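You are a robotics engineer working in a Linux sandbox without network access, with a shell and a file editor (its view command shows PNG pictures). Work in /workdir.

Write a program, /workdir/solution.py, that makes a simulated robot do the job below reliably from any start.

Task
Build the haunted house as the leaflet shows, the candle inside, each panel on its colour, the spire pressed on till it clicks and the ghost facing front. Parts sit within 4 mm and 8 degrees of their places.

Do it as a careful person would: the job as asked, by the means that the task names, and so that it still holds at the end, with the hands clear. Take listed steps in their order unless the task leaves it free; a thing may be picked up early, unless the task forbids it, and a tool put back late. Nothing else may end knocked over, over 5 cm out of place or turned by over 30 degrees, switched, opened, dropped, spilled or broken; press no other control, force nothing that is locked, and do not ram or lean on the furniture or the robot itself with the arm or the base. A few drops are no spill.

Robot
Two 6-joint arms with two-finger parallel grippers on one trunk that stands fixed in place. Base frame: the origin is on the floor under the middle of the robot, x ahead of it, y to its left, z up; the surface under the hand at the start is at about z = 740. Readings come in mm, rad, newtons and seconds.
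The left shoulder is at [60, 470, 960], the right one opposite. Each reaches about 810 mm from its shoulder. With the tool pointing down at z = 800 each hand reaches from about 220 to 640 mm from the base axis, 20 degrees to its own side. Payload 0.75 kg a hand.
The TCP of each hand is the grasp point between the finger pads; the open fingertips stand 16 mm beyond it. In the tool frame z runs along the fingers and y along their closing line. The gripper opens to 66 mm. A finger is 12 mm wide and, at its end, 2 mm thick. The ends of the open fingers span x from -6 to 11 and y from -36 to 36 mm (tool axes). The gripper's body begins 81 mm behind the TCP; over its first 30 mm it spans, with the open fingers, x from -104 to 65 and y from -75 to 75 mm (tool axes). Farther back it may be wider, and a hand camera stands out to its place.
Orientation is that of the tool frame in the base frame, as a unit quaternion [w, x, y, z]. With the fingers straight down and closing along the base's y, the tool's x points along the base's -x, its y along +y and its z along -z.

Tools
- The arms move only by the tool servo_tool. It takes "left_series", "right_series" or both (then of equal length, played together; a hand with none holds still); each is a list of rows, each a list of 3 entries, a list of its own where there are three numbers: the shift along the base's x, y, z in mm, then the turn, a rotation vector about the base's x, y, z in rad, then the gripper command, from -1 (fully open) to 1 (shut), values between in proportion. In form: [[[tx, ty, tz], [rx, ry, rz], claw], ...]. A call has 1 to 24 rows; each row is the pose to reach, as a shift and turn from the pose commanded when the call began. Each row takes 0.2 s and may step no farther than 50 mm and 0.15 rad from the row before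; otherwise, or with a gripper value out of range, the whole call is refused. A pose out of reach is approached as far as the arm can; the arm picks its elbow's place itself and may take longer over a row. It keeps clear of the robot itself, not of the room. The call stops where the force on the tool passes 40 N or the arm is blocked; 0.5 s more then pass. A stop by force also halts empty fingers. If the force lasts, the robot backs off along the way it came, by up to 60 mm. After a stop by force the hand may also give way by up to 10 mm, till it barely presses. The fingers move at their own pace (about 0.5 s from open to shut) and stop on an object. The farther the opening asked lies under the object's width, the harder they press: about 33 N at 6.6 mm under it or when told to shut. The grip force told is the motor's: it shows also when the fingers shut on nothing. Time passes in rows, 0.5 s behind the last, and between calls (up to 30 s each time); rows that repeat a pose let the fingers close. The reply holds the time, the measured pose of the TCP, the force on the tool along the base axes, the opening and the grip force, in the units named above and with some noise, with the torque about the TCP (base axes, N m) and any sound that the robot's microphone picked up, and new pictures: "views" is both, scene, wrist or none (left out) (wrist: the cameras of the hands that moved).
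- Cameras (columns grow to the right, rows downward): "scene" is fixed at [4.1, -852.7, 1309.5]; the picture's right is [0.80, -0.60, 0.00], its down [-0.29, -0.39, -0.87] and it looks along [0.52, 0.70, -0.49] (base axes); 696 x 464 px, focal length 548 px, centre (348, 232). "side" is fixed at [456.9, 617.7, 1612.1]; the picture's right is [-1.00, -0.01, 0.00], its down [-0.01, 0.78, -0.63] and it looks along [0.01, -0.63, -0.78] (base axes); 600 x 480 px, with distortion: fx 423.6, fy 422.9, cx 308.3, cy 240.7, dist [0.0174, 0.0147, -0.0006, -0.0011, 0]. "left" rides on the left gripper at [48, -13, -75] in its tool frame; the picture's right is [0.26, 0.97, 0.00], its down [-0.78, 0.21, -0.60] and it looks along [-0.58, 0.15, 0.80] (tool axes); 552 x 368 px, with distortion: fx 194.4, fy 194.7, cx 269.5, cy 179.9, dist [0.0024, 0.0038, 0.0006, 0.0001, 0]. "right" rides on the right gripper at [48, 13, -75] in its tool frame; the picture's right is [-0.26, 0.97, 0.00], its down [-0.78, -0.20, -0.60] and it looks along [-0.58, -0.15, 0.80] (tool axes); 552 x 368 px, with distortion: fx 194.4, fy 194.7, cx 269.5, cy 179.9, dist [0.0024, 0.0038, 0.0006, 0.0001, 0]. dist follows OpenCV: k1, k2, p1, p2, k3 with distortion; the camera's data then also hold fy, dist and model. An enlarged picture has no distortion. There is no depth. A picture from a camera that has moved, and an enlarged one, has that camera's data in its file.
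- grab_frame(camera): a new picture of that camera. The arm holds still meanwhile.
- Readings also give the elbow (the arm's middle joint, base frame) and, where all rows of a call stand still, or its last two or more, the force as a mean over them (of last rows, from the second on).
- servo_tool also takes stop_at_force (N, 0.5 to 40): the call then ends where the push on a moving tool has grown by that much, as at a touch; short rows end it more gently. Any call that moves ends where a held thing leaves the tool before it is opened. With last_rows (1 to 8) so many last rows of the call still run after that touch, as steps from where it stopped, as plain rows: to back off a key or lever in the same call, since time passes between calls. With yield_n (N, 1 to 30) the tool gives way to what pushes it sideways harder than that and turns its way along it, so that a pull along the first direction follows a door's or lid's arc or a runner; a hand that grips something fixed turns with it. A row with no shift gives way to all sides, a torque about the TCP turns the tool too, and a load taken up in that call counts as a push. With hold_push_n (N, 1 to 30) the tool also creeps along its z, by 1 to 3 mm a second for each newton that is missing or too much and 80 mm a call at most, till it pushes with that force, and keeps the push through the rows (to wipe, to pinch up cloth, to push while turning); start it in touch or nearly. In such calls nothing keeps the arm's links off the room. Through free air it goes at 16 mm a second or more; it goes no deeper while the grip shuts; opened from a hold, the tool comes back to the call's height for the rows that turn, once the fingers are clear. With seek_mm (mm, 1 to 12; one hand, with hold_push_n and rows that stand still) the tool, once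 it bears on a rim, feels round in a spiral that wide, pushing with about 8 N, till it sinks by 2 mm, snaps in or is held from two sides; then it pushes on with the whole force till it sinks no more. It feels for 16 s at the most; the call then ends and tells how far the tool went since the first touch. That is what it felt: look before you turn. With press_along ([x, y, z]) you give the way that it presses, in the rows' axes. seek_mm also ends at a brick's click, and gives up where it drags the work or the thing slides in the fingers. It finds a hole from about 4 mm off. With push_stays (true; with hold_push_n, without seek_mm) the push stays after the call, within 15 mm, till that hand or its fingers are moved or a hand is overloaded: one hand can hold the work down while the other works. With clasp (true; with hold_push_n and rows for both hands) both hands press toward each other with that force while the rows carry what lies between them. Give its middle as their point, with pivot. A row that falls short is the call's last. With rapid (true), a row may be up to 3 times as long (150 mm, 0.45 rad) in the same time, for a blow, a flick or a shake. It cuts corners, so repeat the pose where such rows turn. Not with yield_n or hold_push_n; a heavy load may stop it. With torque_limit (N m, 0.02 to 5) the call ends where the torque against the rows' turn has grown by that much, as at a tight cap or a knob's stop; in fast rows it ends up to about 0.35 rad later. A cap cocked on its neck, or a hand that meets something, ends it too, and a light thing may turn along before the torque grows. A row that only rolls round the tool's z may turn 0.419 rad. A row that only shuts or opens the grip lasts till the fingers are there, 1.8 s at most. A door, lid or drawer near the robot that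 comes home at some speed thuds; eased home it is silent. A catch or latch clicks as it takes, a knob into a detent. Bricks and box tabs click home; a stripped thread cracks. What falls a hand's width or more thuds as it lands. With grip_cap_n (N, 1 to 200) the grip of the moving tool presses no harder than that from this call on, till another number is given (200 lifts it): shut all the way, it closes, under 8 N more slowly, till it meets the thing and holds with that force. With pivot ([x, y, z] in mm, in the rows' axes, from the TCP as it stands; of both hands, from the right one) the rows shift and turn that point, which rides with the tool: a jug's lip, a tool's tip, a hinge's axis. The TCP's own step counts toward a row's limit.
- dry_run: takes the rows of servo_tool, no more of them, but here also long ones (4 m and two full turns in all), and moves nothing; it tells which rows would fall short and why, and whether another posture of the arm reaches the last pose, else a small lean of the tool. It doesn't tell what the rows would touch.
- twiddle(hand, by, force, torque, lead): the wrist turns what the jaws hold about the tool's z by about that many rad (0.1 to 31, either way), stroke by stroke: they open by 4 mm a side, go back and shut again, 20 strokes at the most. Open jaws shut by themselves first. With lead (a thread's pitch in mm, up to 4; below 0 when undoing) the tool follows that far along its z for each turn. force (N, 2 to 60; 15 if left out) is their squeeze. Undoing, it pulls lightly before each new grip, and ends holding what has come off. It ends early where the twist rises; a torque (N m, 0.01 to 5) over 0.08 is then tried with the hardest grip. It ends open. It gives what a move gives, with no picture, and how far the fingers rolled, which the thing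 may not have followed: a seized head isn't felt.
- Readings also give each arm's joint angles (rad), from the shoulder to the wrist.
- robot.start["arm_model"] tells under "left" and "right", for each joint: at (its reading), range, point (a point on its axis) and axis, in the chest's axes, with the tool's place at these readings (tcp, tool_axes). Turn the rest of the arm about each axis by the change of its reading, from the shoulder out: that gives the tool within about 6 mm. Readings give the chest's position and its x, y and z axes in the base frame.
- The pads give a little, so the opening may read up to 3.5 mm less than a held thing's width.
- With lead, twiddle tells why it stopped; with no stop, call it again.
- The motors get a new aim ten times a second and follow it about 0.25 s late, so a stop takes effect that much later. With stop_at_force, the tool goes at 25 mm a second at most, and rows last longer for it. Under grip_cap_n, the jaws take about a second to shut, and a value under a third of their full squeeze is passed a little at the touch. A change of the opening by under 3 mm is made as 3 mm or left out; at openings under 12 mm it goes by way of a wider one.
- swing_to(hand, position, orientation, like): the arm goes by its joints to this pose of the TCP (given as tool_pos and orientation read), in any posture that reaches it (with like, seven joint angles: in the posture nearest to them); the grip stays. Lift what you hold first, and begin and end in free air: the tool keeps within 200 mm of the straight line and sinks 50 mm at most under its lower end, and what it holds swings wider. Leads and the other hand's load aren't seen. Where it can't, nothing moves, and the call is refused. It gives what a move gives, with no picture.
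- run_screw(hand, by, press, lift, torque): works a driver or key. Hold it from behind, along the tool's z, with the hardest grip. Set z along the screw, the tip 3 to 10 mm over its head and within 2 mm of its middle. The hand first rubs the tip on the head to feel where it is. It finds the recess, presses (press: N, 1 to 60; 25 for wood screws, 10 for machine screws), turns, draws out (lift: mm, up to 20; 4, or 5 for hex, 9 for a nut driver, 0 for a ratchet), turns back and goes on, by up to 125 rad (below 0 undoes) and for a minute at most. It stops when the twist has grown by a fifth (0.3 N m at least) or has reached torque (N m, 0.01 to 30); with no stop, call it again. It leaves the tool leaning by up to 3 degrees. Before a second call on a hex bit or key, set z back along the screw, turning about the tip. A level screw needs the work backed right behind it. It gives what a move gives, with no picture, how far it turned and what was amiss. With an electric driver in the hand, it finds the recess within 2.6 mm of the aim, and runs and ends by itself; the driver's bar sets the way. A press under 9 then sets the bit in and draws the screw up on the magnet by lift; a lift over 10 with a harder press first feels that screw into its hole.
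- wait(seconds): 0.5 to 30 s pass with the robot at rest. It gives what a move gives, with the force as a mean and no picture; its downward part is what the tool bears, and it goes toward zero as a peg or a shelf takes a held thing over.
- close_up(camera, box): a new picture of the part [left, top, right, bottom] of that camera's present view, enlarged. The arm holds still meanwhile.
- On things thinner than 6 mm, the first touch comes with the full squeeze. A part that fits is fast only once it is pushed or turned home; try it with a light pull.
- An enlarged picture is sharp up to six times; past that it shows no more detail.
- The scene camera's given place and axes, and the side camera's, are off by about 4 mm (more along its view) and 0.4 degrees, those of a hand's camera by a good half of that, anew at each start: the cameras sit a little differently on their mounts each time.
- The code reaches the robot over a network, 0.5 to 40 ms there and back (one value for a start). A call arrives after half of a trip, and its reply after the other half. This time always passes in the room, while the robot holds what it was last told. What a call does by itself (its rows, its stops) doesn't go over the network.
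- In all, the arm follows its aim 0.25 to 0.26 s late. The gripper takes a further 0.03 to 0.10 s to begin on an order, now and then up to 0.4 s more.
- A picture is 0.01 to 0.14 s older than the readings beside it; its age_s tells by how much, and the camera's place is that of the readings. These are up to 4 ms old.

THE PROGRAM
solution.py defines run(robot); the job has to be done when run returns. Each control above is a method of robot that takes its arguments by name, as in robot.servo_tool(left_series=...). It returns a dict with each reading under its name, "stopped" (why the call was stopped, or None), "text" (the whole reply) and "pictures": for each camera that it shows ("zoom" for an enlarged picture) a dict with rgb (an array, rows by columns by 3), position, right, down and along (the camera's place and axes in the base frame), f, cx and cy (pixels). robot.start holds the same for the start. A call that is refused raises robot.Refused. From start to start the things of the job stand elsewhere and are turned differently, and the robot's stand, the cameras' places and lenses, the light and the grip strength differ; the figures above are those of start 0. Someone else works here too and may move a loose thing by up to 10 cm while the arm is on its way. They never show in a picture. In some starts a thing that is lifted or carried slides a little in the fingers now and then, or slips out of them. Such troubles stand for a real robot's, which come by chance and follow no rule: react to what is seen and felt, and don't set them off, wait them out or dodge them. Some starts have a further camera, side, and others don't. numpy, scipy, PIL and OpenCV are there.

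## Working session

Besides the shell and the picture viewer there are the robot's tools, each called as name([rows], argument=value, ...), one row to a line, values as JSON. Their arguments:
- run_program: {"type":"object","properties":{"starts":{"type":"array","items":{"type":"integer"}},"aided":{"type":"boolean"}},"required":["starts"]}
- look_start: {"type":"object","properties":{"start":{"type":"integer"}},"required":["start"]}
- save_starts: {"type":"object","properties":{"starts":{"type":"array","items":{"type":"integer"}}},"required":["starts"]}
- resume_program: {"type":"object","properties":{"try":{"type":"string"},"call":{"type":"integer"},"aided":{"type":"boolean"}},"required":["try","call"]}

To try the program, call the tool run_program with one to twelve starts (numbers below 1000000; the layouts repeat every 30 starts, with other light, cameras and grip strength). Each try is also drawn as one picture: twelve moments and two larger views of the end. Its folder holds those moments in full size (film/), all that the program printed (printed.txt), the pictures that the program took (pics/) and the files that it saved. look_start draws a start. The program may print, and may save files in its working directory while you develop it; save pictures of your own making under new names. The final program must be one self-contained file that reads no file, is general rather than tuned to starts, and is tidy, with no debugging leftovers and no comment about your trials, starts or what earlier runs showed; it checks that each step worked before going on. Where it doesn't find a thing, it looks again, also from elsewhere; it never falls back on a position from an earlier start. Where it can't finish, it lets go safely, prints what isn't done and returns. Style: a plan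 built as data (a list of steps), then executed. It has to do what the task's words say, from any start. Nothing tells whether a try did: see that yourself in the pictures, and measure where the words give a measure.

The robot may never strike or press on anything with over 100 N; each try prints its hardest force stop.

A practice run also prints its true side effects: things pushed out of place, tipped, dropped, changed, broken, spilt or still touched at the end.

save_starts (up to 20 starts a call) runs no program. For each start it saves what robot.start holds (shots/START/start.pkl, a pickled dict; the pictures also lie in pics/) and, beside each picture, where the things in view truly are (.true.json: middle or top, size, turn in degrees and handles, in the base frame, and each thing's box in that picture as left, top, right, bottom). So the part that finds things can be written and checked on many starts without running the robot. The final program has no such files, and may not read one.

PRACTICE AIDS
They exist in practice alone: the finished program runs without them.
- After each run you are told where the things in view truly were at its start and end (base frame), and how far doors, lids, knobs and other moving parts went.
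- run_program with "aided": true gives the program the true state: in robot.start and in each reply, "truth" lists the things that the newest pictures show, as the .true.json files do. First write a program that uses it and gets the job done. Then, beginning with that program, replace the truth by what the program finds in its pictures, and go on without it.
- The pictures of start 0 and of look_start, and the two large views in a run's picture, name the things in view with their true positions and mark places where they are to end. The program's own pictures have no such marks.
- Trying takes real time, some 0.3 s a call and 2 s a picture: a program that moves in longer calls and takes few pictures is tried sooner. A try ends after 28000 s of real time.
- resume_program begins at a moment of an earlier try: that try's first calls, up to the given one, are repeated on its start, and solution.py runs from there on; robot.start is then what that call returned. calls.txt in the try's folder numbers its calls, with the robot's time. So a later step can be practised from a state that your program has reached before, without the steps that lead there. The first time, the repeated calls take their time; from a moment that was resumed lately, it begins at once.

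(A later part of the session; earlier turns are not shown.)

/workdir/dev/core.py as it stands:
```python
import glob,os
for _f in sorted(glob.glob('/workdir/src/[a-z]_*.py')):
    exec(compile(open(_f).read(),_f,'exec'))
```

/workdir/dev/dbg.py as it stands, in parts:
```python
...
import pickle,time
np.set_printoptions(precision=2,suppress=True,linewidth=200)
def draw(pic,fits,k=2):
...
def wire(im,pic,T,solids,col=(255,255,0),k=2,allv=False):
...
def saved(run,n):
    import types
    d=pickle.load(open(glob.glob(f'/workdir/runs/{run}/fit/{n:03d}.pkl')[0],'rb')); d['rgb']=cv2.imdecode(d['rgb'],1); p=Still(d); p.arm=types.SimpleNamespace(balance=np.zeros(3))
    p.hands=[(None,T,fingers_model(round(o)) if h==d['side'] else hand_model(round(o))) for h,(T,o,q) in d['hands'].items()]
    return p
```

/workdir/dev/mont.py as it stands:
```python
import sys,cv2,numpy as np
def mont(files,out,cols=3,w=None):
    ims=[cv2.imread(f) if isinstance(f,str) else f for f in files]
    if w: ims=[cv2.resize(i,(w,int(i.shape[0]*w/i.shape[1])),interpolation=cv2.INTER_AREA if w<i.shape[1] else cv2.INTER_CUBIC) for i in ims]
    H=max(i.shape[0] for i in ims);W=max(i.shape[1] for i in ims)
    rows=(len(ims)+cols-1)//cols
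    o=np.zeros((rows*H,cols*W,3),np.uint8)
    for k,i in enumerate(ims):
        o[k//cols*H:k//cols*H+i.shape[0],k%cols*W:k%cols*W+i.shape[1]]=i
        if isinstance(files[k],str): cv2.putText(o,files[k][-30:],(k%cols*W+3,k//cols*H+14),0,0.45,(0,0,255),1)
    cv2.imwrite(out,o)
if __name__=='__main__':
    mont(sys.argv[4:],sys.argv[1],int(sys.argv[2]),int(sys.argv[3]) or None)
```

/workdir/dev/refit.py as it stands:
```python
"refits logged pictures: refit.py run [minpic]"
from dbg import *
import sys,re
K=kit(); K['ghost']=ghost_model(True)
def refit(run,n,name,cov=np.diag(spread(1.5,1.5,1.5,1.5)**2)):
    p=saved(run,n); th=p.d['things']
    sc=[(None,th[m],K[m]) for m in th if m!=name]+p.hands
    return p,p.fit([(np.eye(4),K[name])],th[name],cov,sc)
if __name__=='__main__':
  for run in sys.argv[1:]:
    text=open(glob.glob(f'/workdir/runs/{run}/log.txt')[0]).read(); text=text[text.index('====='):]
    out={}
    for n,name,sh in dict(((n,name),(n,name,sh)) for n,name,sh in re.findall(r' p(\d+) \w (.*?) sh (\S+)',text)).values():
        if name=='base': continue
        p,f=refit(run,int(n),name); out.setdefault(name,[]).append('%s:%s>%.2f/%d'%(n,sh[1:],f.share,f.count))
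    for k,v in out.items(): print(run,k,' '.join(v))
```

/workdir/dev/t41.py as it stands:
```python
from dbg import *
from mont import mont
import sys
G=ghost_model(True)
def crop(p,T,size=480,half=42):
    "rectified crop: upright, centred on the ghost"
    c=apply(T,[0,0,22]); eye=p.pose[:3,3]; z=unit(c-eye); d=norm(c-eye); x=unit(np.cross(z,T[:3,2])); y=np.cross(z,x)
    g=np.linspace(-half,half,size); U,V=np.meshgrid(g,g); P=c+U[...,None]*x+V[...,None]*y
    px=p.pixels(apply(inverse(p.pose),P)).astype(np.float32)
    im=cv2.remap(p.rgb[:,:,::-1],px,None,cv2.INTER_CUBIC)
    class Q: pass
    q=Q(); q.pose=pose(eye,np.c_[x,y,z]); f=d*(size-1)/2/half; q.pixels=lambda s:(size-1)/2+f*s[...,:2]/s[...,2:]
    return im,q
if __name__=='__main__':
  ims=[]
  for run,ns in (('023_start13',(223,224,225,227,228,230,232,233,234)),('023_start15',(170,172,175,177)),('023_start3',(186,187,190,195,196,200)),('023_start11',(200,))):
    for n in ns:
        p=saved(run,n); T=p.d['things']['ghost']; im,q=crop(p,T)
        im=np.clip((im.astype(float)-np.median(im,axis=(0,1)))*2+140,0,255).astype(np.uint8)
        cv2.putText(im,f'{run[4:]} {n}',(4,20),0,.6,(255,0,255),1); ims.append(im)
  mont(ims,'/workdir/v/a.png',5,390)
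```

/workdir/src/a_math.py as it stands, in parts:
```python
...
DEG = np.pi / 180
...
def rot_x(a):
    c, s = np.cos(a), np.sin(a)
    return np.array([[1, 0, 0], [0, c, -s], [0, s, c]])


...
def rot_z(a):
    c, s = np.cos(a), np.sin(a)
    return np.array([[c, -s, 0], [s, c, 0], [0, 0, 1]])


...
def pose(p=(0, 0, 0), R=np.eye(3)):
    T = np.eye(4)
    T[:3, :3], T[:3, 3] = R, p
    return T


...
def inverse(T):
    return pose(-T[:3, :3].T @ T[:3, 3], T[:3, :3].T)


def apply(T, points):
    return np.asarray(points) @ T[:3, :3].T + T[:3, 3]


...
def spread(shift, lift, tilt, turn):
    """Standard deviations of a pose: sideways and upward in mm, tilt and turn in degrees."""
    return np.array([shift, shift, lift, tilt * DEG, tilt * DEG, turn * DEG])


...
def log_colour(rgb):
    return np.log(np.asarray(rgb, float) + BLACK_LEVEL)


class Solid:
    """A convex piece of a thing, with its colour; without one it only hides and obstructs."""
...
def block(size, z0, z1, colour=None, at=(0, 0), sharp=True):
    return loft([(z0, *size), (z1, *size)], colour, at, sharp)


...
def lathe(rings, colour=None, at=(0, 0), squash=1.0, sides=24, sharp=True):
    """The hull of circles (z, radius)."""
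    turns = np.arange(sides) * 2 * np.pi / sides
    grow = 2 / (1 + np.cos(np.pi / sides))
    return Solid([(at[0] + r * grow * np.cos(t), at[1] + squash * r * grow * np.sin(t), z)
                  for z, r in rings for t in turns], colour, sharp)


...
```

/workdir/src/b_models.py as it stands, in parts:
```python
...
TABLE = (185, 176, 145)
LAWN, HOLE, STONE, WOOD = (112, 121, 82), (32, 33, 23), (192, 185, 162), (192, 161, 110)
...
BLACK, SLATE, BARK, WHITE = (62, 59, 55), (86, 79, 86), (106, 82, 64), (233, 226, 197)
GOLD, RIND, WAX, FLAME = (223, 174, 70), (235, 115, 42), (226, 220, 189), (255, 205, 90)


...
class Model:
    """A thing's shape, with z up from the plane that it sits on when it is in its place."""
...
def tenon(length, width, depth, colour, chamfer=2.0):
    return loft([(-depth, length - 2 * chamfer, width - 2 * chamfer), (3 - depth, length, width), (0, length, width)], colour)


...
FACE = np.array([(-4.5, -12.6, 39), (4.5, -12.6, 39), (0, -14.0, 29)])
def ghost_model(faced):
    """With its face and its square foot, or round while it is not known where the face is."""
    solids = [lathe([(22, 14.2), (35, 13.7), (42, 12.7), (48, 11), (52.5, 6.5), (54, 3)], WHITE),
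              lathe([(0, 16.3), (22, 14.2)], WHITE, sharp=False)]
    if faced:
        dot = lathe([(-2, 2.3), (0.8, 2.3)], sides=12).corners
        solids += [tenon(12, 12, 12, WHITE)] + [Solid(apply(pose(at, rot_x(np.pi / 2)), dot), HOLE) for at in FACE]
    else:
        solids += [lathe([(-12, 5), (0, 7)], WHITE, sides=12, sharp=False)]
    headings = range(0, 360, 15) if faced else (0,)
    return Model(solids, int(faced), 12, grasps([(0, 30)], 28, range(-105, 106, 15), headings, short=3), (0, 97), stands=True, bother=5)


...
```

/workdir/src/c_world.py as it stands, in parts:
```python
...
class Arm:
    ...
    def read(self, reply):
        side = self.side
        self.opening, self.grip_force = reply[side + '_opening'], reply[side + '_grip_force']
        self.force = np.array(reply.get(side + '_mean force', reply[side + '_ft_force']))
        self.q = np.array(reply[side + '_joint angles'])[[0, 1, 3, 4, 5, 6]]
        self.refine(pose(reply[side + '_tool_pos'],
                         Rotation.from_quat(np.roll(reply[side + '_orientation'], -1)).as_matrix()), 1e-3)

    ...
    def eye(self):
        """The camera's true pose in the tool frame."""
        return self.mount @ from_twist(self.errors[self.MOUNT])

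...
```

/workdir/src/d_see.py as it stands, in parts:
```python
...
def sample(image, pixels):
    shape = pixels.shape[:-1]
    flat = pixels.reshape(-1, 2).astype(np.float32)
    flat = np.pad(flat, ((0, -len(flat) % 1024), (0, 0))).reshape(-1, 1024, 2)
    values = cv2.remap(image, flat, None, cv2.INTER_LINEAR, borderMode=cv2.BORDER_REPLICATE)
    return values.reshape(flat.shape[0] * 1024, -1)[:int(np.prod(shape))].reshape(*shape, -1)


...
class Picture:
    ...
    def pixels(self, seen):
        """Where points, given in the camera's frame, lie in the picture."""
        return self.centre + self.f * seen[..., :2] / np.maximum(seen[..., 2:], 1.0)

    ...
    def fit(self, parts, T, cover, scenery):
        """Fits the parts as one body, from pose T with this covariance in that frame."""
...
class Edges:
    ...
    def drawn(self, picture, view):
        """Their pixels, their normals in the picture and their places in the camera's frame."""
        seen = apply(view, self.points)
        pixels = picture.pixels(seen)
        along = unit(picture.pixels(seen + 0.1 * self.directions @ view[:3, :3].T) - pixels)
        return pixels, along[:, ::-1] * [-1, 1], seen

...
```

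View /workdir/v/a.png

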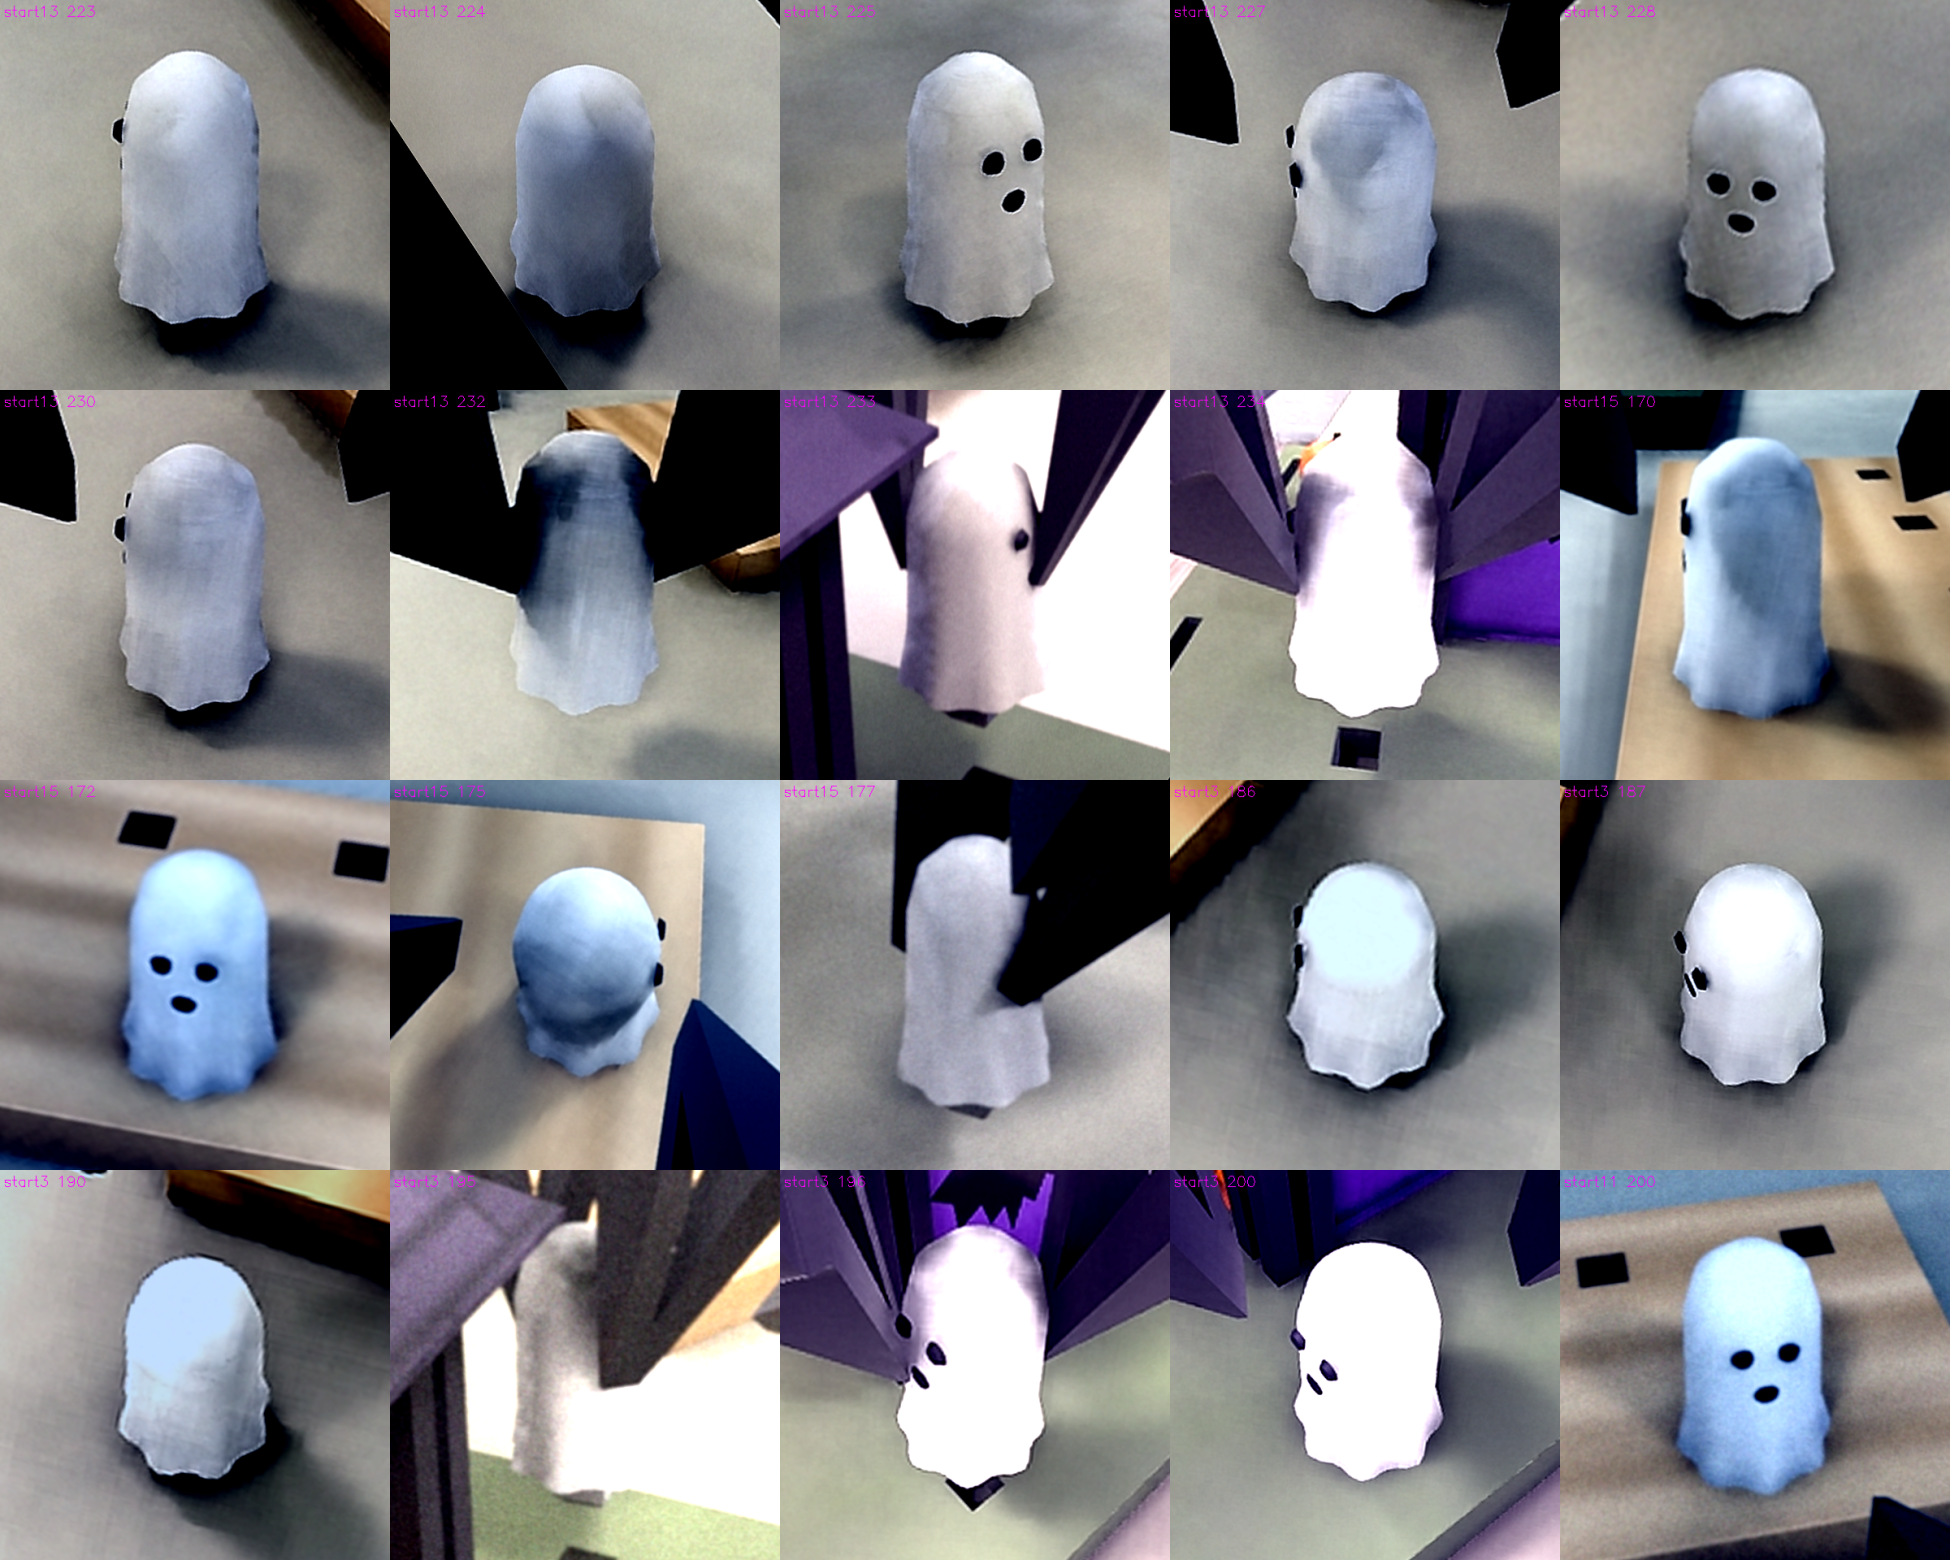

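```bash
cd /workdir/dev && cat > t42.py <<'E'
from dbg import *
from mont import mont
ims=[]
for run,ns in (('023_start13',(223,225,228,230,232,234)),('023_start15',(172,175)),('023_start3',(186,190,196,200)),('023_start11',(200,201,202))):
    for n in ns:
        p=saved(run,n); T=p.d['things']['ghost']
        th=np.linspace(0,360,1440)*DEG; r=np.linspace(21,11,100); TH,RR=np.meshgrid(th,r)
        P=apply(T,np.stack([RR*np.cos(TH),RR*np.sin(TH),0*RR],-1).reshape(-1,3)).reshape(100,1440,3)
        px=p.pixels(apply(inverse(p.pose),P)).astype(np.float32)
        im=cv2.remap(p.rgb[:,:,::-1],px,None,cv2.INTER_CUBIC)
        for a in range(0,1440,120): im[:8,a]=(0,0,255)
        for rr in (14,16,18): im[int((21-rr)*10),::10]=(0,255,255)
        cv2.putText(im,f'{run[4:]} {n}',(4,20),0,.6,(255,0,255),1); ims.append(im)
mont(ims,'/workdir/v/a.png',1,None)
E
python t42.py
```

```text
(no output)
```

View /workdir/v/a.png

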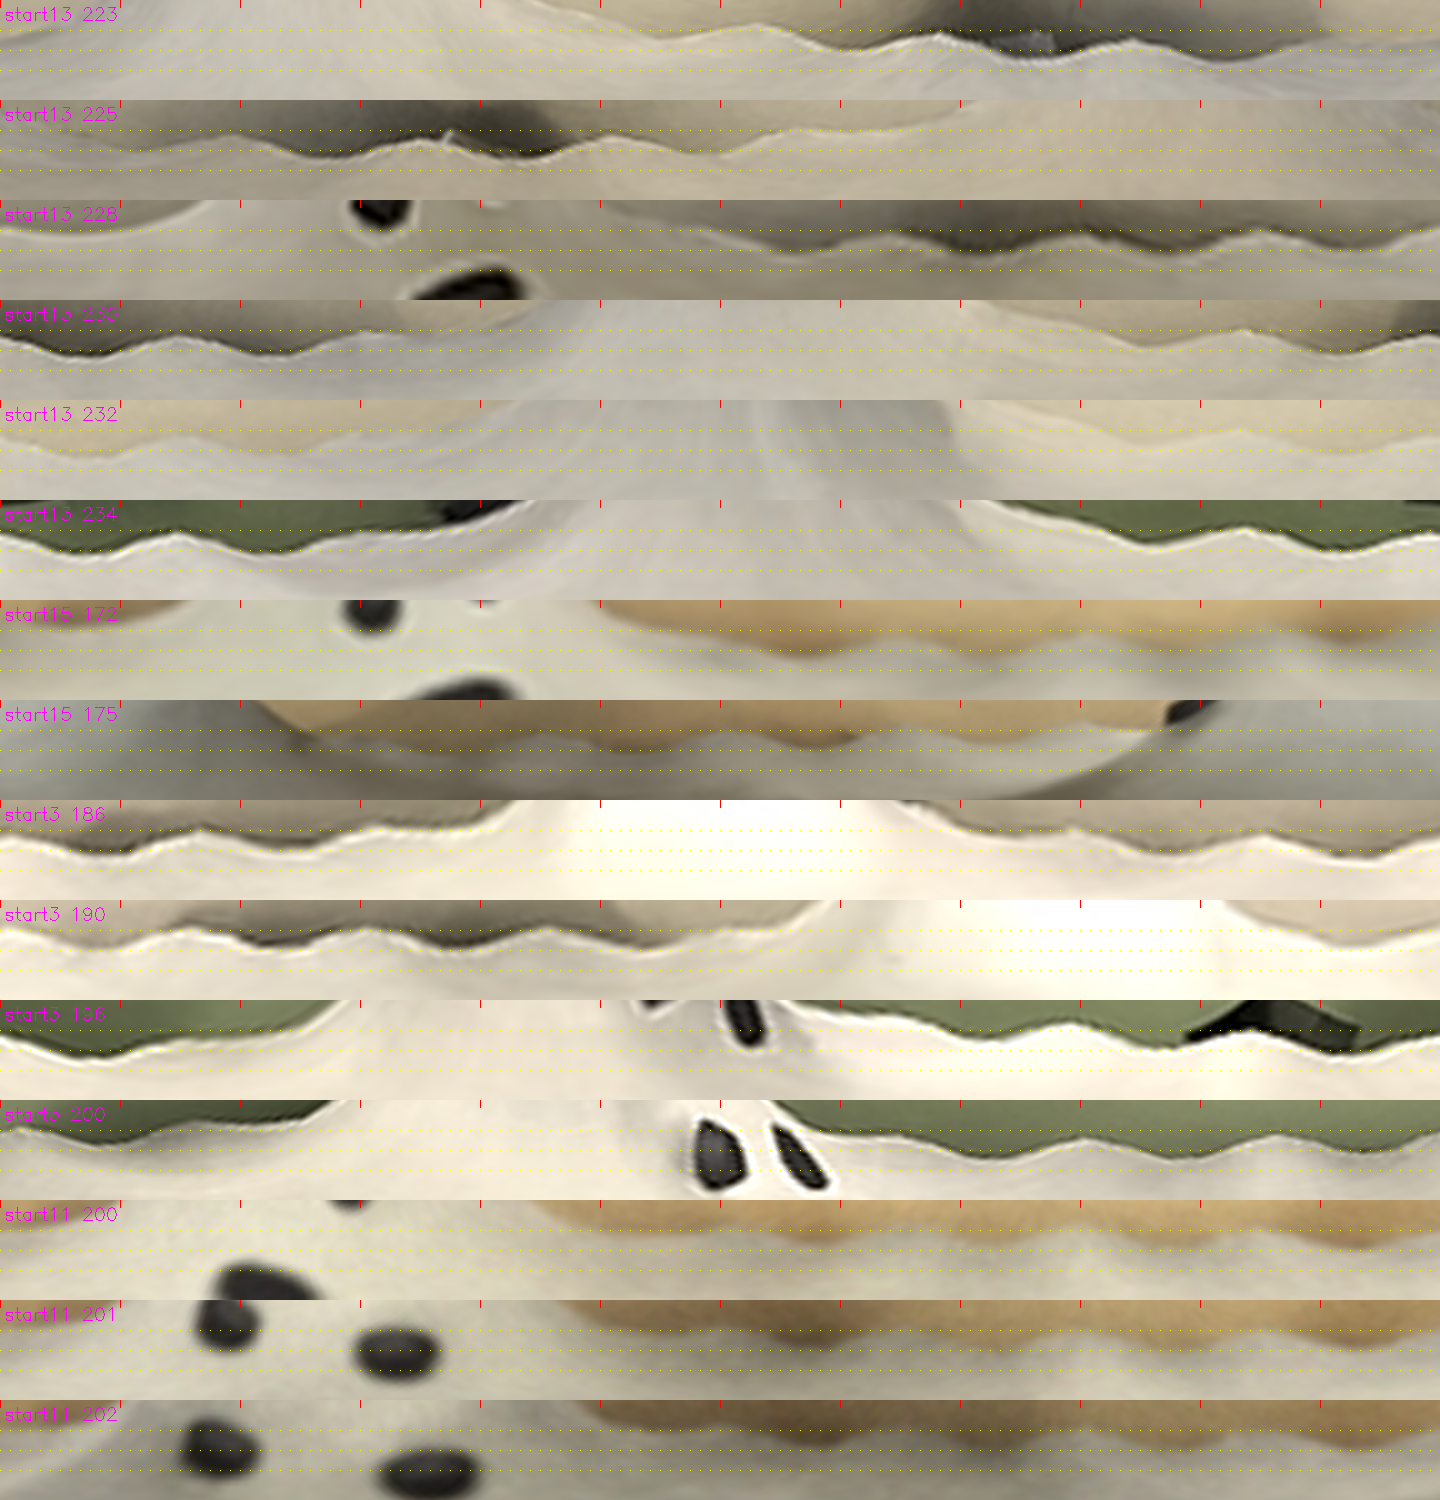

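```bash
cd /workdir && python - <<'E'
s=open('src/b_models.py').read()
a=s.index('FACE = '); b=s.index('    headings = range(0, 360, 15) if faced')
s=s[:a]+'''FACE = np.array([(-4.8, -13.2, 39), (4.8, -13.2, 39), (0, -14.6, 29)])


def ghost_model(faced):
    """With its face, its wavy hem and its square foot, or round while it is not known where the face is."""
    solids = [lathe([(12, 14.6), (35, 13.7), (42, 12.7), (48, 11), (52.5, 6.5), (54, 3)], SHEET)]
    if faced:
        fold = np.r_[lathe([(0, 15.6), (14, 14.4)]).corners, [(17.6, 0, 0), (-17.6, 0, 0)]]
        dot = lathe([(-0.3, 2.3), (0.3, 2.3)], sides=12).corners
        solids += [Solid(fold @ rot_z(k * np.pi / 4), SHEET) for k in range(4)] + [tenon(12, 12, 12, SHEET)]
        solids += [Solid(apply(pose(at, rot_x(np.pi / 2)), dot), HOLE) for at in FACE]
    else:
        solids += [lathe([(0, 16.5), (13, 14.5)], SHEET, sharp=False), lathe([(-12, 5), (0, 7)], SHEET, sides=12, sharp=False)]
'''+s[b:]
s=s.replace("GOLD, RIND, WAX, FLAME = (223, 174, 70), (235, 115, 42), (226, 220, 189), (255, 205, 90)","GOLD, RIND, WAX, FLAME = (223, 174, 70), (235, 115, 42), (226, 220, 189), (255, 205, 90)\nSHEET = (215, 210, 190)")
open('src/b_models.py','w').write(s)
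E
cd dev; cat > t43.py <<'E'
from t41 import *
from refit import K
PICS=(('023_start13',(223,224,225,227,228,230,232,233,234)),('023_start15',(170,172,175,177,178)),('023_start3',(186,187,190,195,196,200)))
def gfit(p,G,sd=spread(1.5,1,1.5,3)):
    th=p.d['things']; sc=[(None,th[m],K[m]) for m in th if m!='ghost']+p.hands
    return p.fit([(np.eye(4),G)],th['ghost'],np.diag(sd**2),sc)
if __name__=='__main__':
  ims=[]
  for run,ns in PICS:
    for n in ns:
        p=saved(run,n); f=gfit(p,G); T=f.pose; im,q=crop(p,T,600,36)
        wire(im,q,T,G.solids[-3:],k=1)
        if f.edges is not None:
            u=q.pixels(apply(inverse(q.pose)@T,f.edges.points))
            for x,g in zip(u,f.good): cv2.circle(im,(int(x[0]*16),int(x[1]*16)),26,(0,255,0) if g else (0,0,255),-1,cv2.LINE_AA,4)
        cv2.putText(im,f'{run[4:]} {n} {f.share:.2f} {f.count}',(4,24),0,.9,(255,0,255),2); ims.append(im)
  mont(ims,'/workdir/v/a.png',5,396)
E
python t43.py
```

```text
(no output)
```

View /workdir/v/a.png

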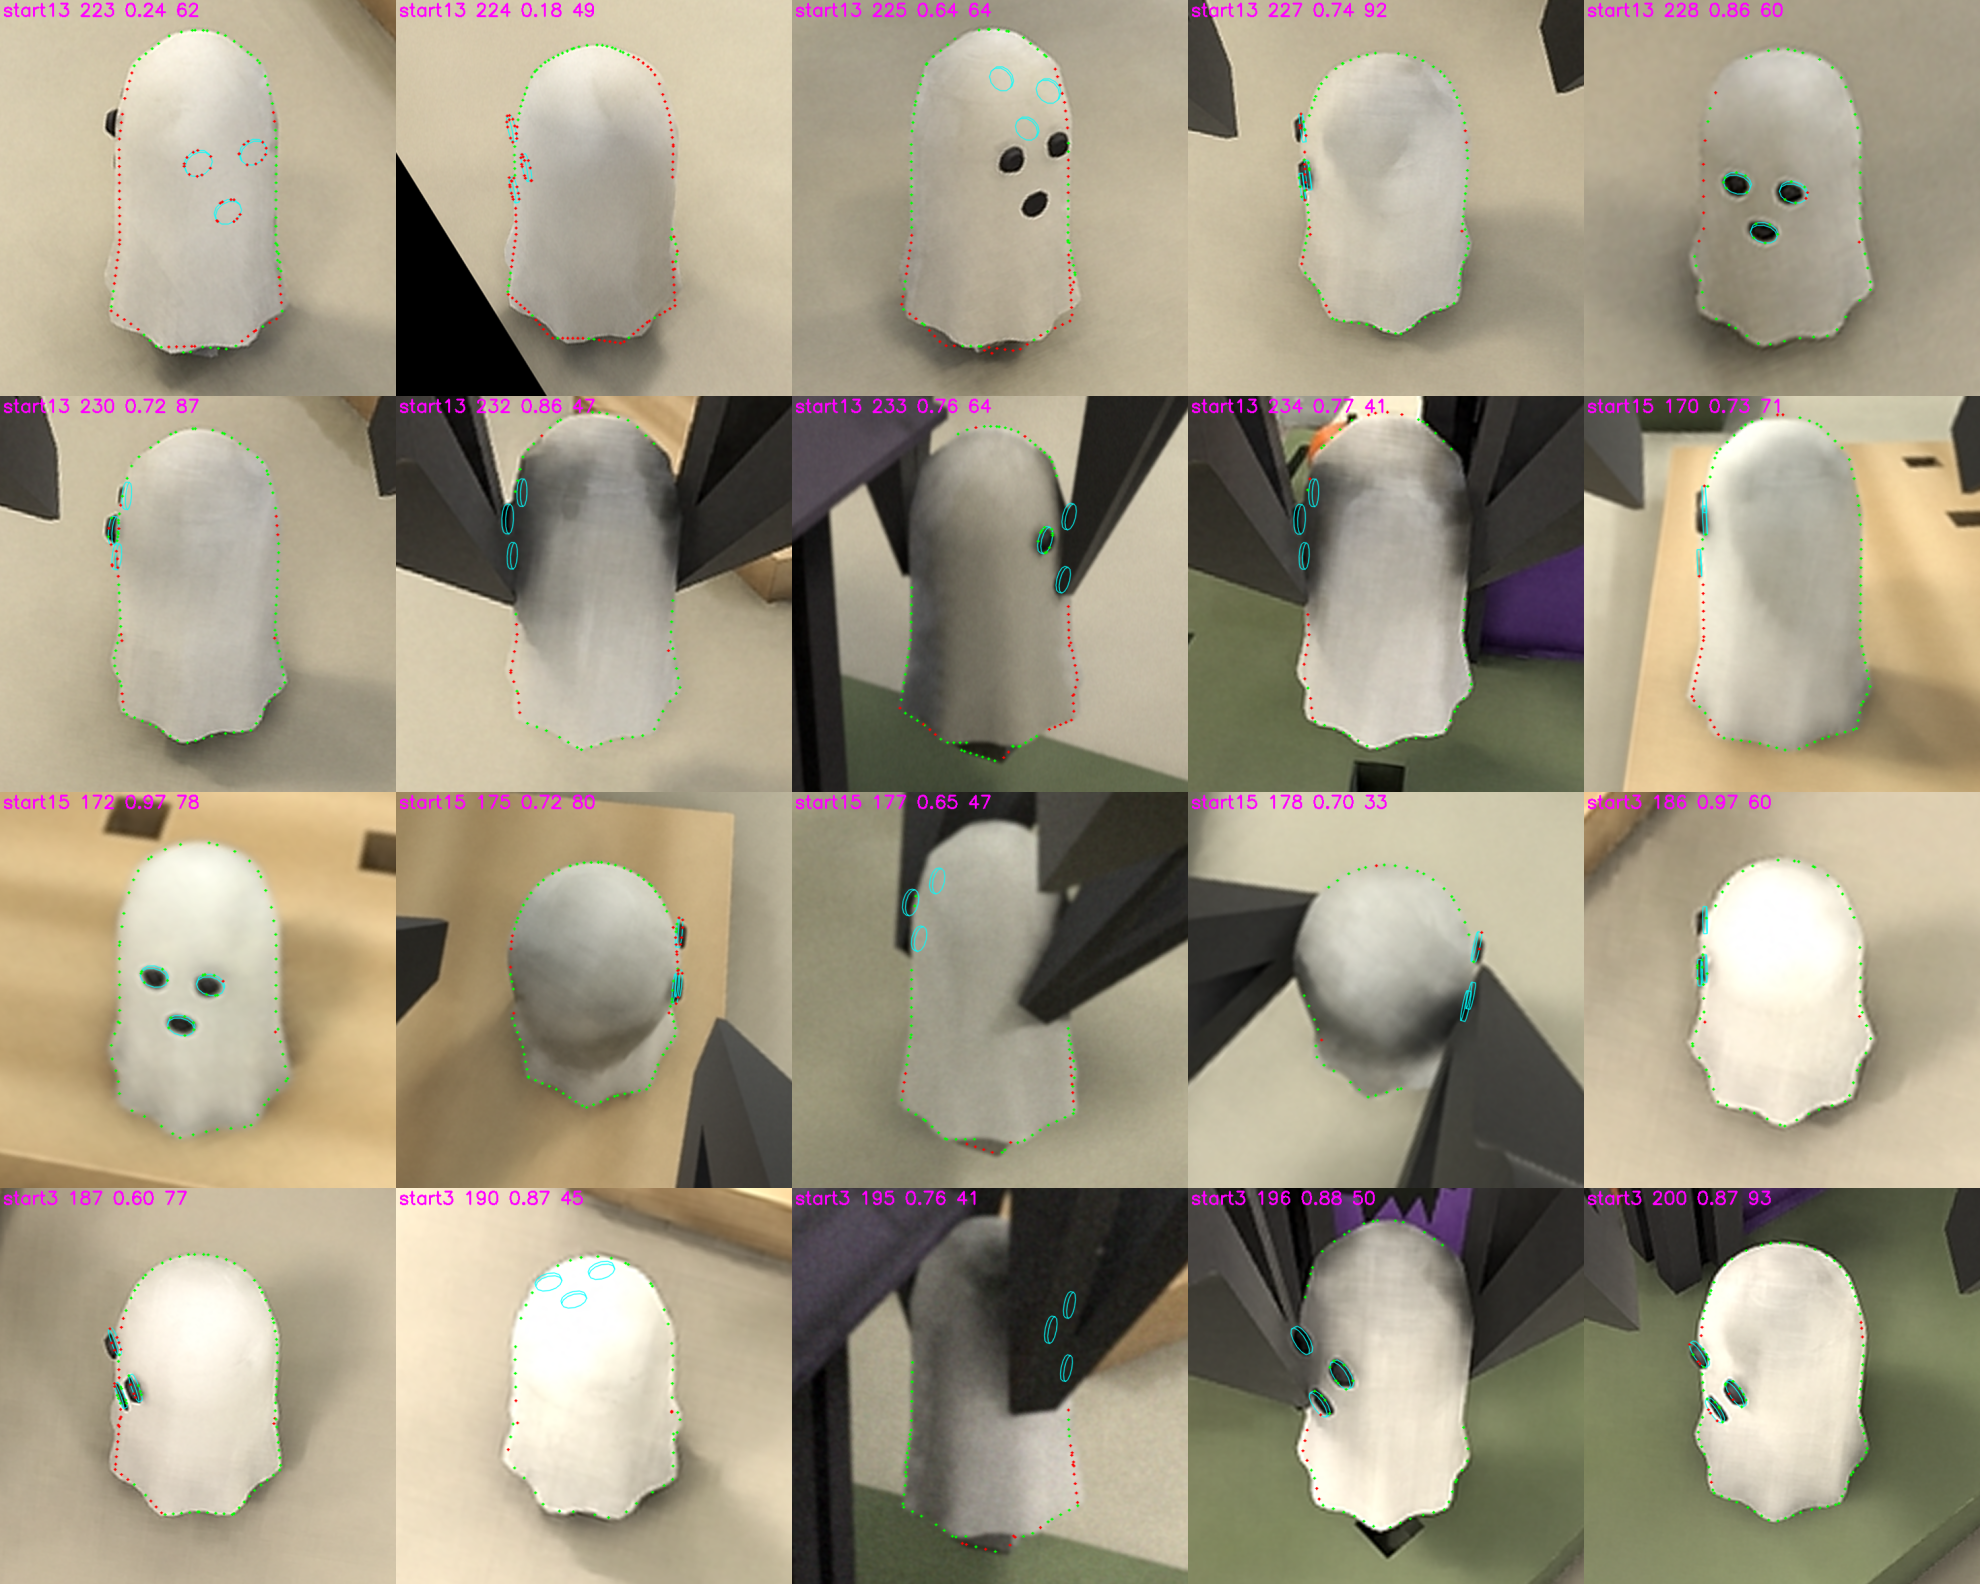

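```bash
cd /workdir/dev && cat > t44.py <<'E'
from t43 import *
PICS=(('023_start13',(227,228,230,231,232,233,234)),('023_start15',(170,172,174,175,177,178)),('023_start3',(186,187,190,191,193,195,196,200)),('023_start11',(200,201,202)))
P=[saved(r,n) for r,ns in PICS for n in ns]
def build(v):
    sq=v['sq']
    solids=[lathe([(12,v['r12']),(35,v['r35']),(42,v['r42']),(48,v['r48']),(52.5,v['r52']),(v['top'],2.5)],SHEET,squash=sq)]
    fold=np.r_[lathe([(0,v['val']),(v['h'],v['rh'])]).corners,[(v['peak'],0,0),(-v['peak'],0,0)]]
    solids+=[Solid(fold@rot_z(k*np.pi/4)*[1,v['sq2'],1],SHEET) for k in range(4)]+[tenon(12,12,12,SHEET)]
    for at,t,r in (((-v['ex'],-v['ey'],v['ez']),v['et'],v['er']),((v['ex'],-v['ey'],v['ez']),v['et'],v['er']),((0,-v['my'],v['mz']),.3,v['mr'])):
        solids.append(Solid(apply(pose(at,rot_x(np.pi/2)),lathe([(-t,r),(t,r)],sides=12).corners),HOLE))
    return Model(solids,1)
def score(v):
    G=build(v); F=[gfit(p,G) for p in P]; return np.mean([f.share+(f.good.mean() if f.good is not None else 0) for f in F]),F
v=dict(sq=1,sq2=1,r12=14.6,r35=13.7,r42=12.7,r48=11,r52=6.5,top=54,val=15.6,h=14,rh=14.4,peak=17.6,ex=4.8,ey=13.2,ez=39,et=.5,er=2.3,my=14.6,mz=29,mr=2.3)
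st={k:.3 for k in v}; st.update(sq=.015,sq2=.015,h=4,er=.15,mr=.15,et=.2)
best,F=score(v); print(best)
for rnd in range(3):
  for k in v:
    for d in (1,-1):
        ok=False
        while True:
            w=dict(v); w[k]+=d*st[k]
            try: s,G=score(w)
            except Exception: break
            if s>best+.002: best,v,F,ok=s,w,G,True
            else: break
        if ok: break
  print(best,{k:round(x,2) for k,x in v.items()},flush=True)
print([round(f.share,2) for f in F])
E
time python t44.py
```

```text
1.5677846692054782
1.826000105291376 {'sq': 1.03, 'sq2': 1.03, 'r12': 14.9, 'r35': 13.7, 'r42': 12.7, 'r48': 11, 'r52': 6.5, 'top': 54, 'val': 15.9, 'h': 14, 'rh': 14.7, 'peak': 17.6, 'ex': 4.8, 'ey': 13.5, 'ez': 39.3, 'et': 0.5, 'er': 1.85, 'my': 14.6, 'mz': 29, 'mr': 2.3}
1.8451469055431968 {'sq': 1.03, 'sq2': 1.03, 'r12': 14.9, 'r35': 13.7, 'r42': 12.7, 'r48': 11, 'r52': 6.5, 'top': 54, 'val': 15.9, 'h': 14, 'rh': 14.7, 'peak': 17.6, 'ex': 4.5, 'ey': 13.5, 'ez': 39.3, 'et': 0.5, 'er': 1.85, 'my': 14.3, 'mz': 29, 'mr': 2.45}
1.8509354894578884 {'sq': 1.03, 'sq2': 1.03, 'r12': 14.9, 'r35': 13.7, 'r42': 12.7, 'r48': 11, 'r52': 6.5, 'top': 54.3, 'val': 15.9, 'h': 14, 'rh': 14.7, 'peak': 17.6, 'ex': 4.5, 'ey': 13.5, 'ez': 39.3, 'et': 0.5, 'er': 1.85, 'my': 14.3, 'mz': 29, 'mr': 2.45}
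[np.float64(0.92), np.float64(0.92), np.float64(0.97), np.float64(0.94), np.float64(0.93), np.float64(0.71), np.float64(0.96), np.float64(0.94), np.float64(0.98), np.float64(0.97), np.float64(0.99), np.float64(0.72), np.float64(1.0), np.float64(0.89), np.float64(0.97), np.float64(0.93), np.float64(0.95), np.float64(0.98), np.float64(0.84), np.float64(1.0), np.float64(0.99), np.float64(0.91), np.float64(0.93), np.float64(0.94)]
real	1m21.174s
user	2m31.866s
sys	0m8.895s
```

```bash
cd /workdir/dev && sed -i "s/^v=dict(sq=1,.*/v=dict(sq=1,sq2=1,r12=15.2,r35=14,r42=13,r48=11.2,r52=6.6,top=54.3,val=16.1,h=14,rh=15,peak=17.9,ex=4.5,ey=13.5,ez=39.3,et=.5,er=1.9,my=14.4,mz=29,mr=2.3)/; s/^  for k in v:/  for k in list(v)[2:]:/; s/st={k:.3 for k in v}/st={k:.2 for k in v}/" t44.py && cat >> t44.py <<'E'
# colour
for p,f in zip(P,F):
    T=f.pose; e=f.edges; u,n,_=e.drawn(p,inverse(p.pose)@T); tb=np.abs(e.steps).max(1)<.45
    a=sample(p.soft,u-6*n); b=sample(p.soft,u+6*n); c=p.pixels(apply(inverse(p.pose)@T,[0,0,22])); sg=np.sign(((c-u)*n).sum(1))[:,None]
    d=((b-a)*sg)[tb&(np.abs(b-a).max(1)<.4)]
    if len(d)>15: m=np.median(d-d.mean(1,keepdims=True),0); print(len(d),np.median(d.mean(1)).round(2),m.round(3))
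m=log_colour(SHEET)-log_colour(TABLE); print(m.mean(),m-m.mean())
E
sed -i 's/precision=2/precision=3/' dbg.py; time python t44.py;  sed -i 's/precision=3/precision=2/' dbg.py
```

```text
1.8587050842313584
1.8810500691106304 {'sq': 1, 'sq2': 1, 'r12': 15.2, 'r35': 14, 'r42': 13.2, 'r48': 11.2, 'r52': 6.6, 'top': 54.3, 'val': 16.1, 'h': 14, 'rh': 15, 'peak': 17.9, 'ex': 4.5, 'ey': 13.5, 'ez': 39.3, 'et': 0.5, 'er': 1.9, 'my': 14.4, 'mz': 29.2, 'mr': 2.3}
1.8810500691106304 {'sq': 1, 'sq2': 1, 'r12': 15.2, 'r35': 14, 'r42': 13.2, 'r48': 11.2, 'r52': 6.6, 'top': 54.3, 'val': 16.1, 'h': 14, 'rh': 15, 'peak': 17.9, 'ex': 4.5, 'ey': 13.5, 'ez': 39.3, 'et': 0.5, 'er': 1.9, 'my': 14.4, 'mz': 29.2, 'mr': 2.3}
1.8810500691106304 {'sq': 1, 'sq2': 1, 'r12': 15.2, 'r35': 14, 'r42': 13.2, 'r48': 11.2, 'r52': 6.6, 'top': 54.3, 'val': 16.1, 'h': 14, 'rh': 15, 'peak': 17.9, 'ex': 4.5, 'ey': 13.5, 'ez': 39.3, 'et': 0.5, 'er': 1.9, 'my': 14.4, 'mz': 29.2, 'mr': 2.3}
[np.float64(0.9), np.float64(0.93), np.float64(0.98), np.float64(0.9), np.float64(0.93), np.float64(0.76), np.float64(0.91), np.float64(1.0), np.float64(1.0), np.float64(0.99), np.float64(0.97), np.float64(0.77), np.float64(0.97), np.float64(0.98), np.float64(0.97), np.float64(0.98), np.float64(0.96), np.float64(0.99), np.float64(0.75), np.float64(1.0), np.float64(0.99), np.float64(1.0), np.float64(0.99), np.float64(0.99)]
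70 0.16 [-0.044 -0.018  0.061]
53 0.18 [-0.024 -0.012  0.037]
76 0.09 [-0.048 -0.017  0.066]
76 0.0 [-0.048 -0.018  0.066]
47 0.03 [-0.037 -0.016  0.054]
45 -0.08 [-0.015 -0.006  0.03 ]
63 0.04 [-0.125 -0.024  0.149]
27 0.09 [-0.13  -0.032  0.163]
61 0.12 [-0.123 -0.028  0.15 ]
63 0.1 [-0.124 -0.027  0.15 ]
54 0.17 [-0.026 -0.02   0.046]
22 0.06 [-0.039 -0.017  0.056]
27 0.28 [-0.039 -0.015  0.054]
38 0.27 [-0.041 -0.016  0.061]
41 0.18 [-0.043 -0.009  0.048]
59 0.26 [-0.039 -0.016  0.057]
71 0.21 [-0.037 -0.016  0.055]
18 0.09 [-0.035 -0.021  0.057]
35 0.16 [-0.137 -0.031  0.169]
24 0.19 [-0.137 -0.031  0.17 ]
17 0.18 [-0.138 -0.028  0.173]
0.18475165004942853 [-0.044 -0.02   0.064]
real	1m17.903s
user	2m26.059s
sys	0m8.009s
```

```bash
cd /workdir && python - <<'E'
s=open('src/b_models.py').read()
a=s.index('FACE = '); b=s.index('    headings = range(0, 360, 15) if faced')
s=s[:a]+'''FACE = np.array([(-4.5, -13.5, 39.3), (4.5, -13.5, 39.3), (0, -14.4, 29.2)])


def ghost_model(faced):
    """With its face, its wavy hem and its square foot, or round while it is not known where the face is."""
    solids = [lathe([(12, 15.2), (35, 14), (42, 13.2), (48, 11.2), (52.5, 6.6), (54.3, 2.5)], SHEET)]
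    if faced:
        fold = np.r_[lathe([(0, 16.1), (14, 15)]).corners, [(17.9, 0, 0), (-17.9, 0, 0)]]
        solids += [Solid(fold @ rot_z(k * np.pi / 4), SHEET) for k in range(4)] + [block((12, 12), -12, 0, SHEET, sharp=False)]
        solids += [Solid(apply(pose(at, rot_x(np.pi / 2)), lathe([(-0.4, r), (0.4, r)], sides=12).corners), HOLE)
                   for at, r in zip(FACE, (1.9, 1.9, 2.3))]
    else:
        solids += [lathe([(0, 17), (14, 15)], SHEET, sharp=False), lathe([(-12, 5), (0, 7)], SHEET, sides=12, sharp=False)]
'''+s[b:]
open('src/b_models.py','w').write(s)
E
cat dev/lay.py; for s in 11 13 2 3; do echo == $s; awk '/===== survey/,/===== install candle/' runs/023_start$s/log.txt | grep -v ' base sh' | cut -c1-60 | grep 'ghost\|search' | tr '\n' ';' | sed 's/ghost sh//g; s/  */ /g; s/\[[^;]*;/;/g'; echo; done
```

```text
import json,glob
import numpy as np
from core import *
def truths(s):
    out={}
    for f in glob.glob(f'/workdir/shots/{s%30}/pics/*.true.json'):
        d=json.load(open(f)); d=d['things'] if isinstance(d,dict) else d
        for t in d: out[(t['name'],tuple(t['centre']))]=t
    return list(out.values())
def named(s,n): return sorted([t for t in truths(s) if n in t['name']],key=lambda t:(t['centre'][0] if 'fence' in n else -t['centre'][1]))
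def true_poses(s):
    "name -> pose, from the saved truth (no pumpkin)"
    P={}; fp=lambda t,z:flat_pose(*t['centre'][:2],z,t['yaw']*DEG)
    P['base']=fp(named(s,'base')[0],772)
    ps=named(s,'post'); P['post rack']=flat_pose(*np.mean([t['centre'] for t in ps],0)[:2],760,ps[0]['yaw']*DEG)
    for k,t in enumerate(ps): P[f'post {k+1}']=fp(t,760)
    P['spire']=P['post rack']@pose((-56,-68,0))
    fs=named(s,'fence'); P['fence 1'],P['fence 2']=fp(fs[0],760),fp(fs[1],760); P['panel rack']=P['fence 2']@pose((-62,0,0))
    for n,c,y in(('bat','purple',-72),('web','green',-24),('door','orange',24),('cat','yellow',72)): P[c+' panel']=P['panel rack']@pose((-62,y,-14))
    P['tree']=fp(named(s,'tree')[0],760); P['roof']=fp(named(s,'roof')[0],740); P['ceiling']=fp(named(s,'ceiling')[0],740); P['candle']=fp(named(s,'candle')[0],740)
    g=named(s,'ghost')[0]
    if g['centre'][2]>760: P['ghost']=fp(g,g['centre'][2]-21)
    return P
== 11
 127 search post rack True; 138 search panel rack True; 148 search roof True; 158 search ceiling True; 166 search pumpkin True; 175 search candle True; 186 p25 l 0.35 n 10 su 1 ; 186 p25 l 0.33 n 20 su 1 ; 186 p25 l 0.33 n 16 su 4 ; 192 p26 l 0.11 n 6 su 0 ; 192 p26 l 0.04 n 18 su 1 ; 192 p26 l 0.30 n 12 su 17 ; 197 p27 l 0.36 n 21 su 1 ; 197 p27 l 0.06 n 5 su 0 ; 197 p27 l 0.24 n 8 su 0 ; 202 p28 l 0.03 n 8 su 0 ; 202 p28 l 0.15 n 7 su 1 ; 202 p28 l 0.05 n 10 su 0 ; 208 p29 r 0.25 n 9 su 2 ; 208 p29 r 0.31 n 12 su 1 ; 208 p29 r 0.16 n 7 su 2 ; 212 p30 r 0.64 n 25 su 5 ; 212 p30 r 0.32 n 13 su 3 ; 212 p30 r 0.26 n 11 su 9 ; 212 p30 r 0.67 n 25 su 0 ; 212 search ghost True;
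== 13
 137 search post rack True; 147 search panel rack True; 155 search roof True; 164 search ceiling True; 173 search pumpkin True; 184 search candle True; 193 p25 r 0.38 n 17 su 0 ; 193 p25 r 0.31 n 16 su 0 ; 193 p25 r 0.71 n 18 su 1 ; 203 p26 r 0.42 n 20 su 1 ; 203 p26 r 0.48 n 19 su 1 ; 203 p26 r 0.56 n 22 su 0 ; 212 p27 l 0.28 n 10 su 3 ; 212 p27 l 0.40 n 6 su 1 ; 212 p27 l 0.16 n 6 su 2 ; 219 p28 l 0.23 n 13 su 14 ; 219 p28 l 0.32 n 7 su 1 ; 219 p28 l 0.25 n 17 su 4 ; 225 p29 l 0.28 n 9 su 0 ; 225 p29 l 0.27 n 14 su 2 ; 225 p29 l 0.08 n 7 su 3 ; 230 p30 l 0.55 n 9 su 0 ; 230 p30 l 0.30 n 7 su 2 ; 230 p30 l 0.23 n 8 su 7 ; 237 p31 r 0.27 n 17 su 5 ; 237 p31 r 0.07 n 2 su 5 ; 237 p31 r 0.21 n 8 su 1 ; 243 p32 r 0.28 n 12 su 8 ; 243 p32 r 0.22 n 4 su 1 ; 243 p32 r 0.26 n 12 su 1 ; 252 p33 r 0.39 n 23 su 1 ; 252 p33 r 0.40 n 25 su 1 ; 252 p33 r 0.43 n 19 su 3 ; 281 p36 l 0.51 n 25 su 1 ; 281 p36 l 0.15 n 12 su 0 ; 281 p36 l 0.43 n 13 su 0 ; 337 p44 r 0.57 n 8 su 1 ; 337 p44 r 0.00 n 0 su 0 ; 337 p44 r 0.30 n 12 su 2 ; 356 p47 r 0.21 n 10 su 2 ; 356 p47 r 0.24 n 9 su 9 ; 356 p47 r 0.30 n 17 su 1 ; 361 p48 r 0.00 n 0 su 0 ; 361 p48 r 0.47 n 18 su 1 ; 361 p48 r 0.30 n 10 su 0 ; 370 search ghost False;
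== 2
 108 search post rack True; 138 search panel rack True; 146 search roof True; 155 search ceiling True; 162 search pumpkin True; 171 search candle True; 183 p27 l 0.46 n 23 su 0 ; 183 p27 l 0.27 n 14 su 1 ; 183 p27 l 0.52 n 18 su 1 ; 188 p28 l 0.36 n 25 su 4 ; 188 p28 l 0.40 n 13 su 2 ; 188 p28 l 0.42 n 14 su 3 ; 194 p29 l 0.26 n 14 su 1 ; 194 p29 l 0.08 n 7 su 10 ; 194 p29 l 0.06 n 5 su 1 ; 201 p30 l 0.41 n 8 su 0 ; 201 p30 l 0.17 n 8 su 1 ; 201 p30 l 0.35 n 7 su 0 ; 206 p31 l 0.36 n 12 su 3 ; 206 p31 l 0.26 n 10 su 1 ; 206 p31 l 0.46 n 16 su 1 ; 211 p32 l 0.49 n 19 su 12 ; 211 p32 l 0.12 n 3 su 0 ; 211 p32 l 0.27 n 9 su 2 ; 215 p33 r 0.76 n 35 su 0 ; 215 p33 r 0.87 n 40 su 0 ; 215 search ghost True;
== 3
 127 search post rack True; 139 search panel rack True; 149 search roof True; 157 search ceiling True; 162 search pumpkin True; 168 search candle True; 181 p25 r 0.87 n 32 su 1 ; 181 p25 r 0.07 n 12 su 2 ; 181 p25 r 0.29 n 16 su 0 ; 181 p25 r 0.91 n 32 su 1 ; 181 p25 r 0.77 n 43 su 0 ; 181 search ghost True;
```

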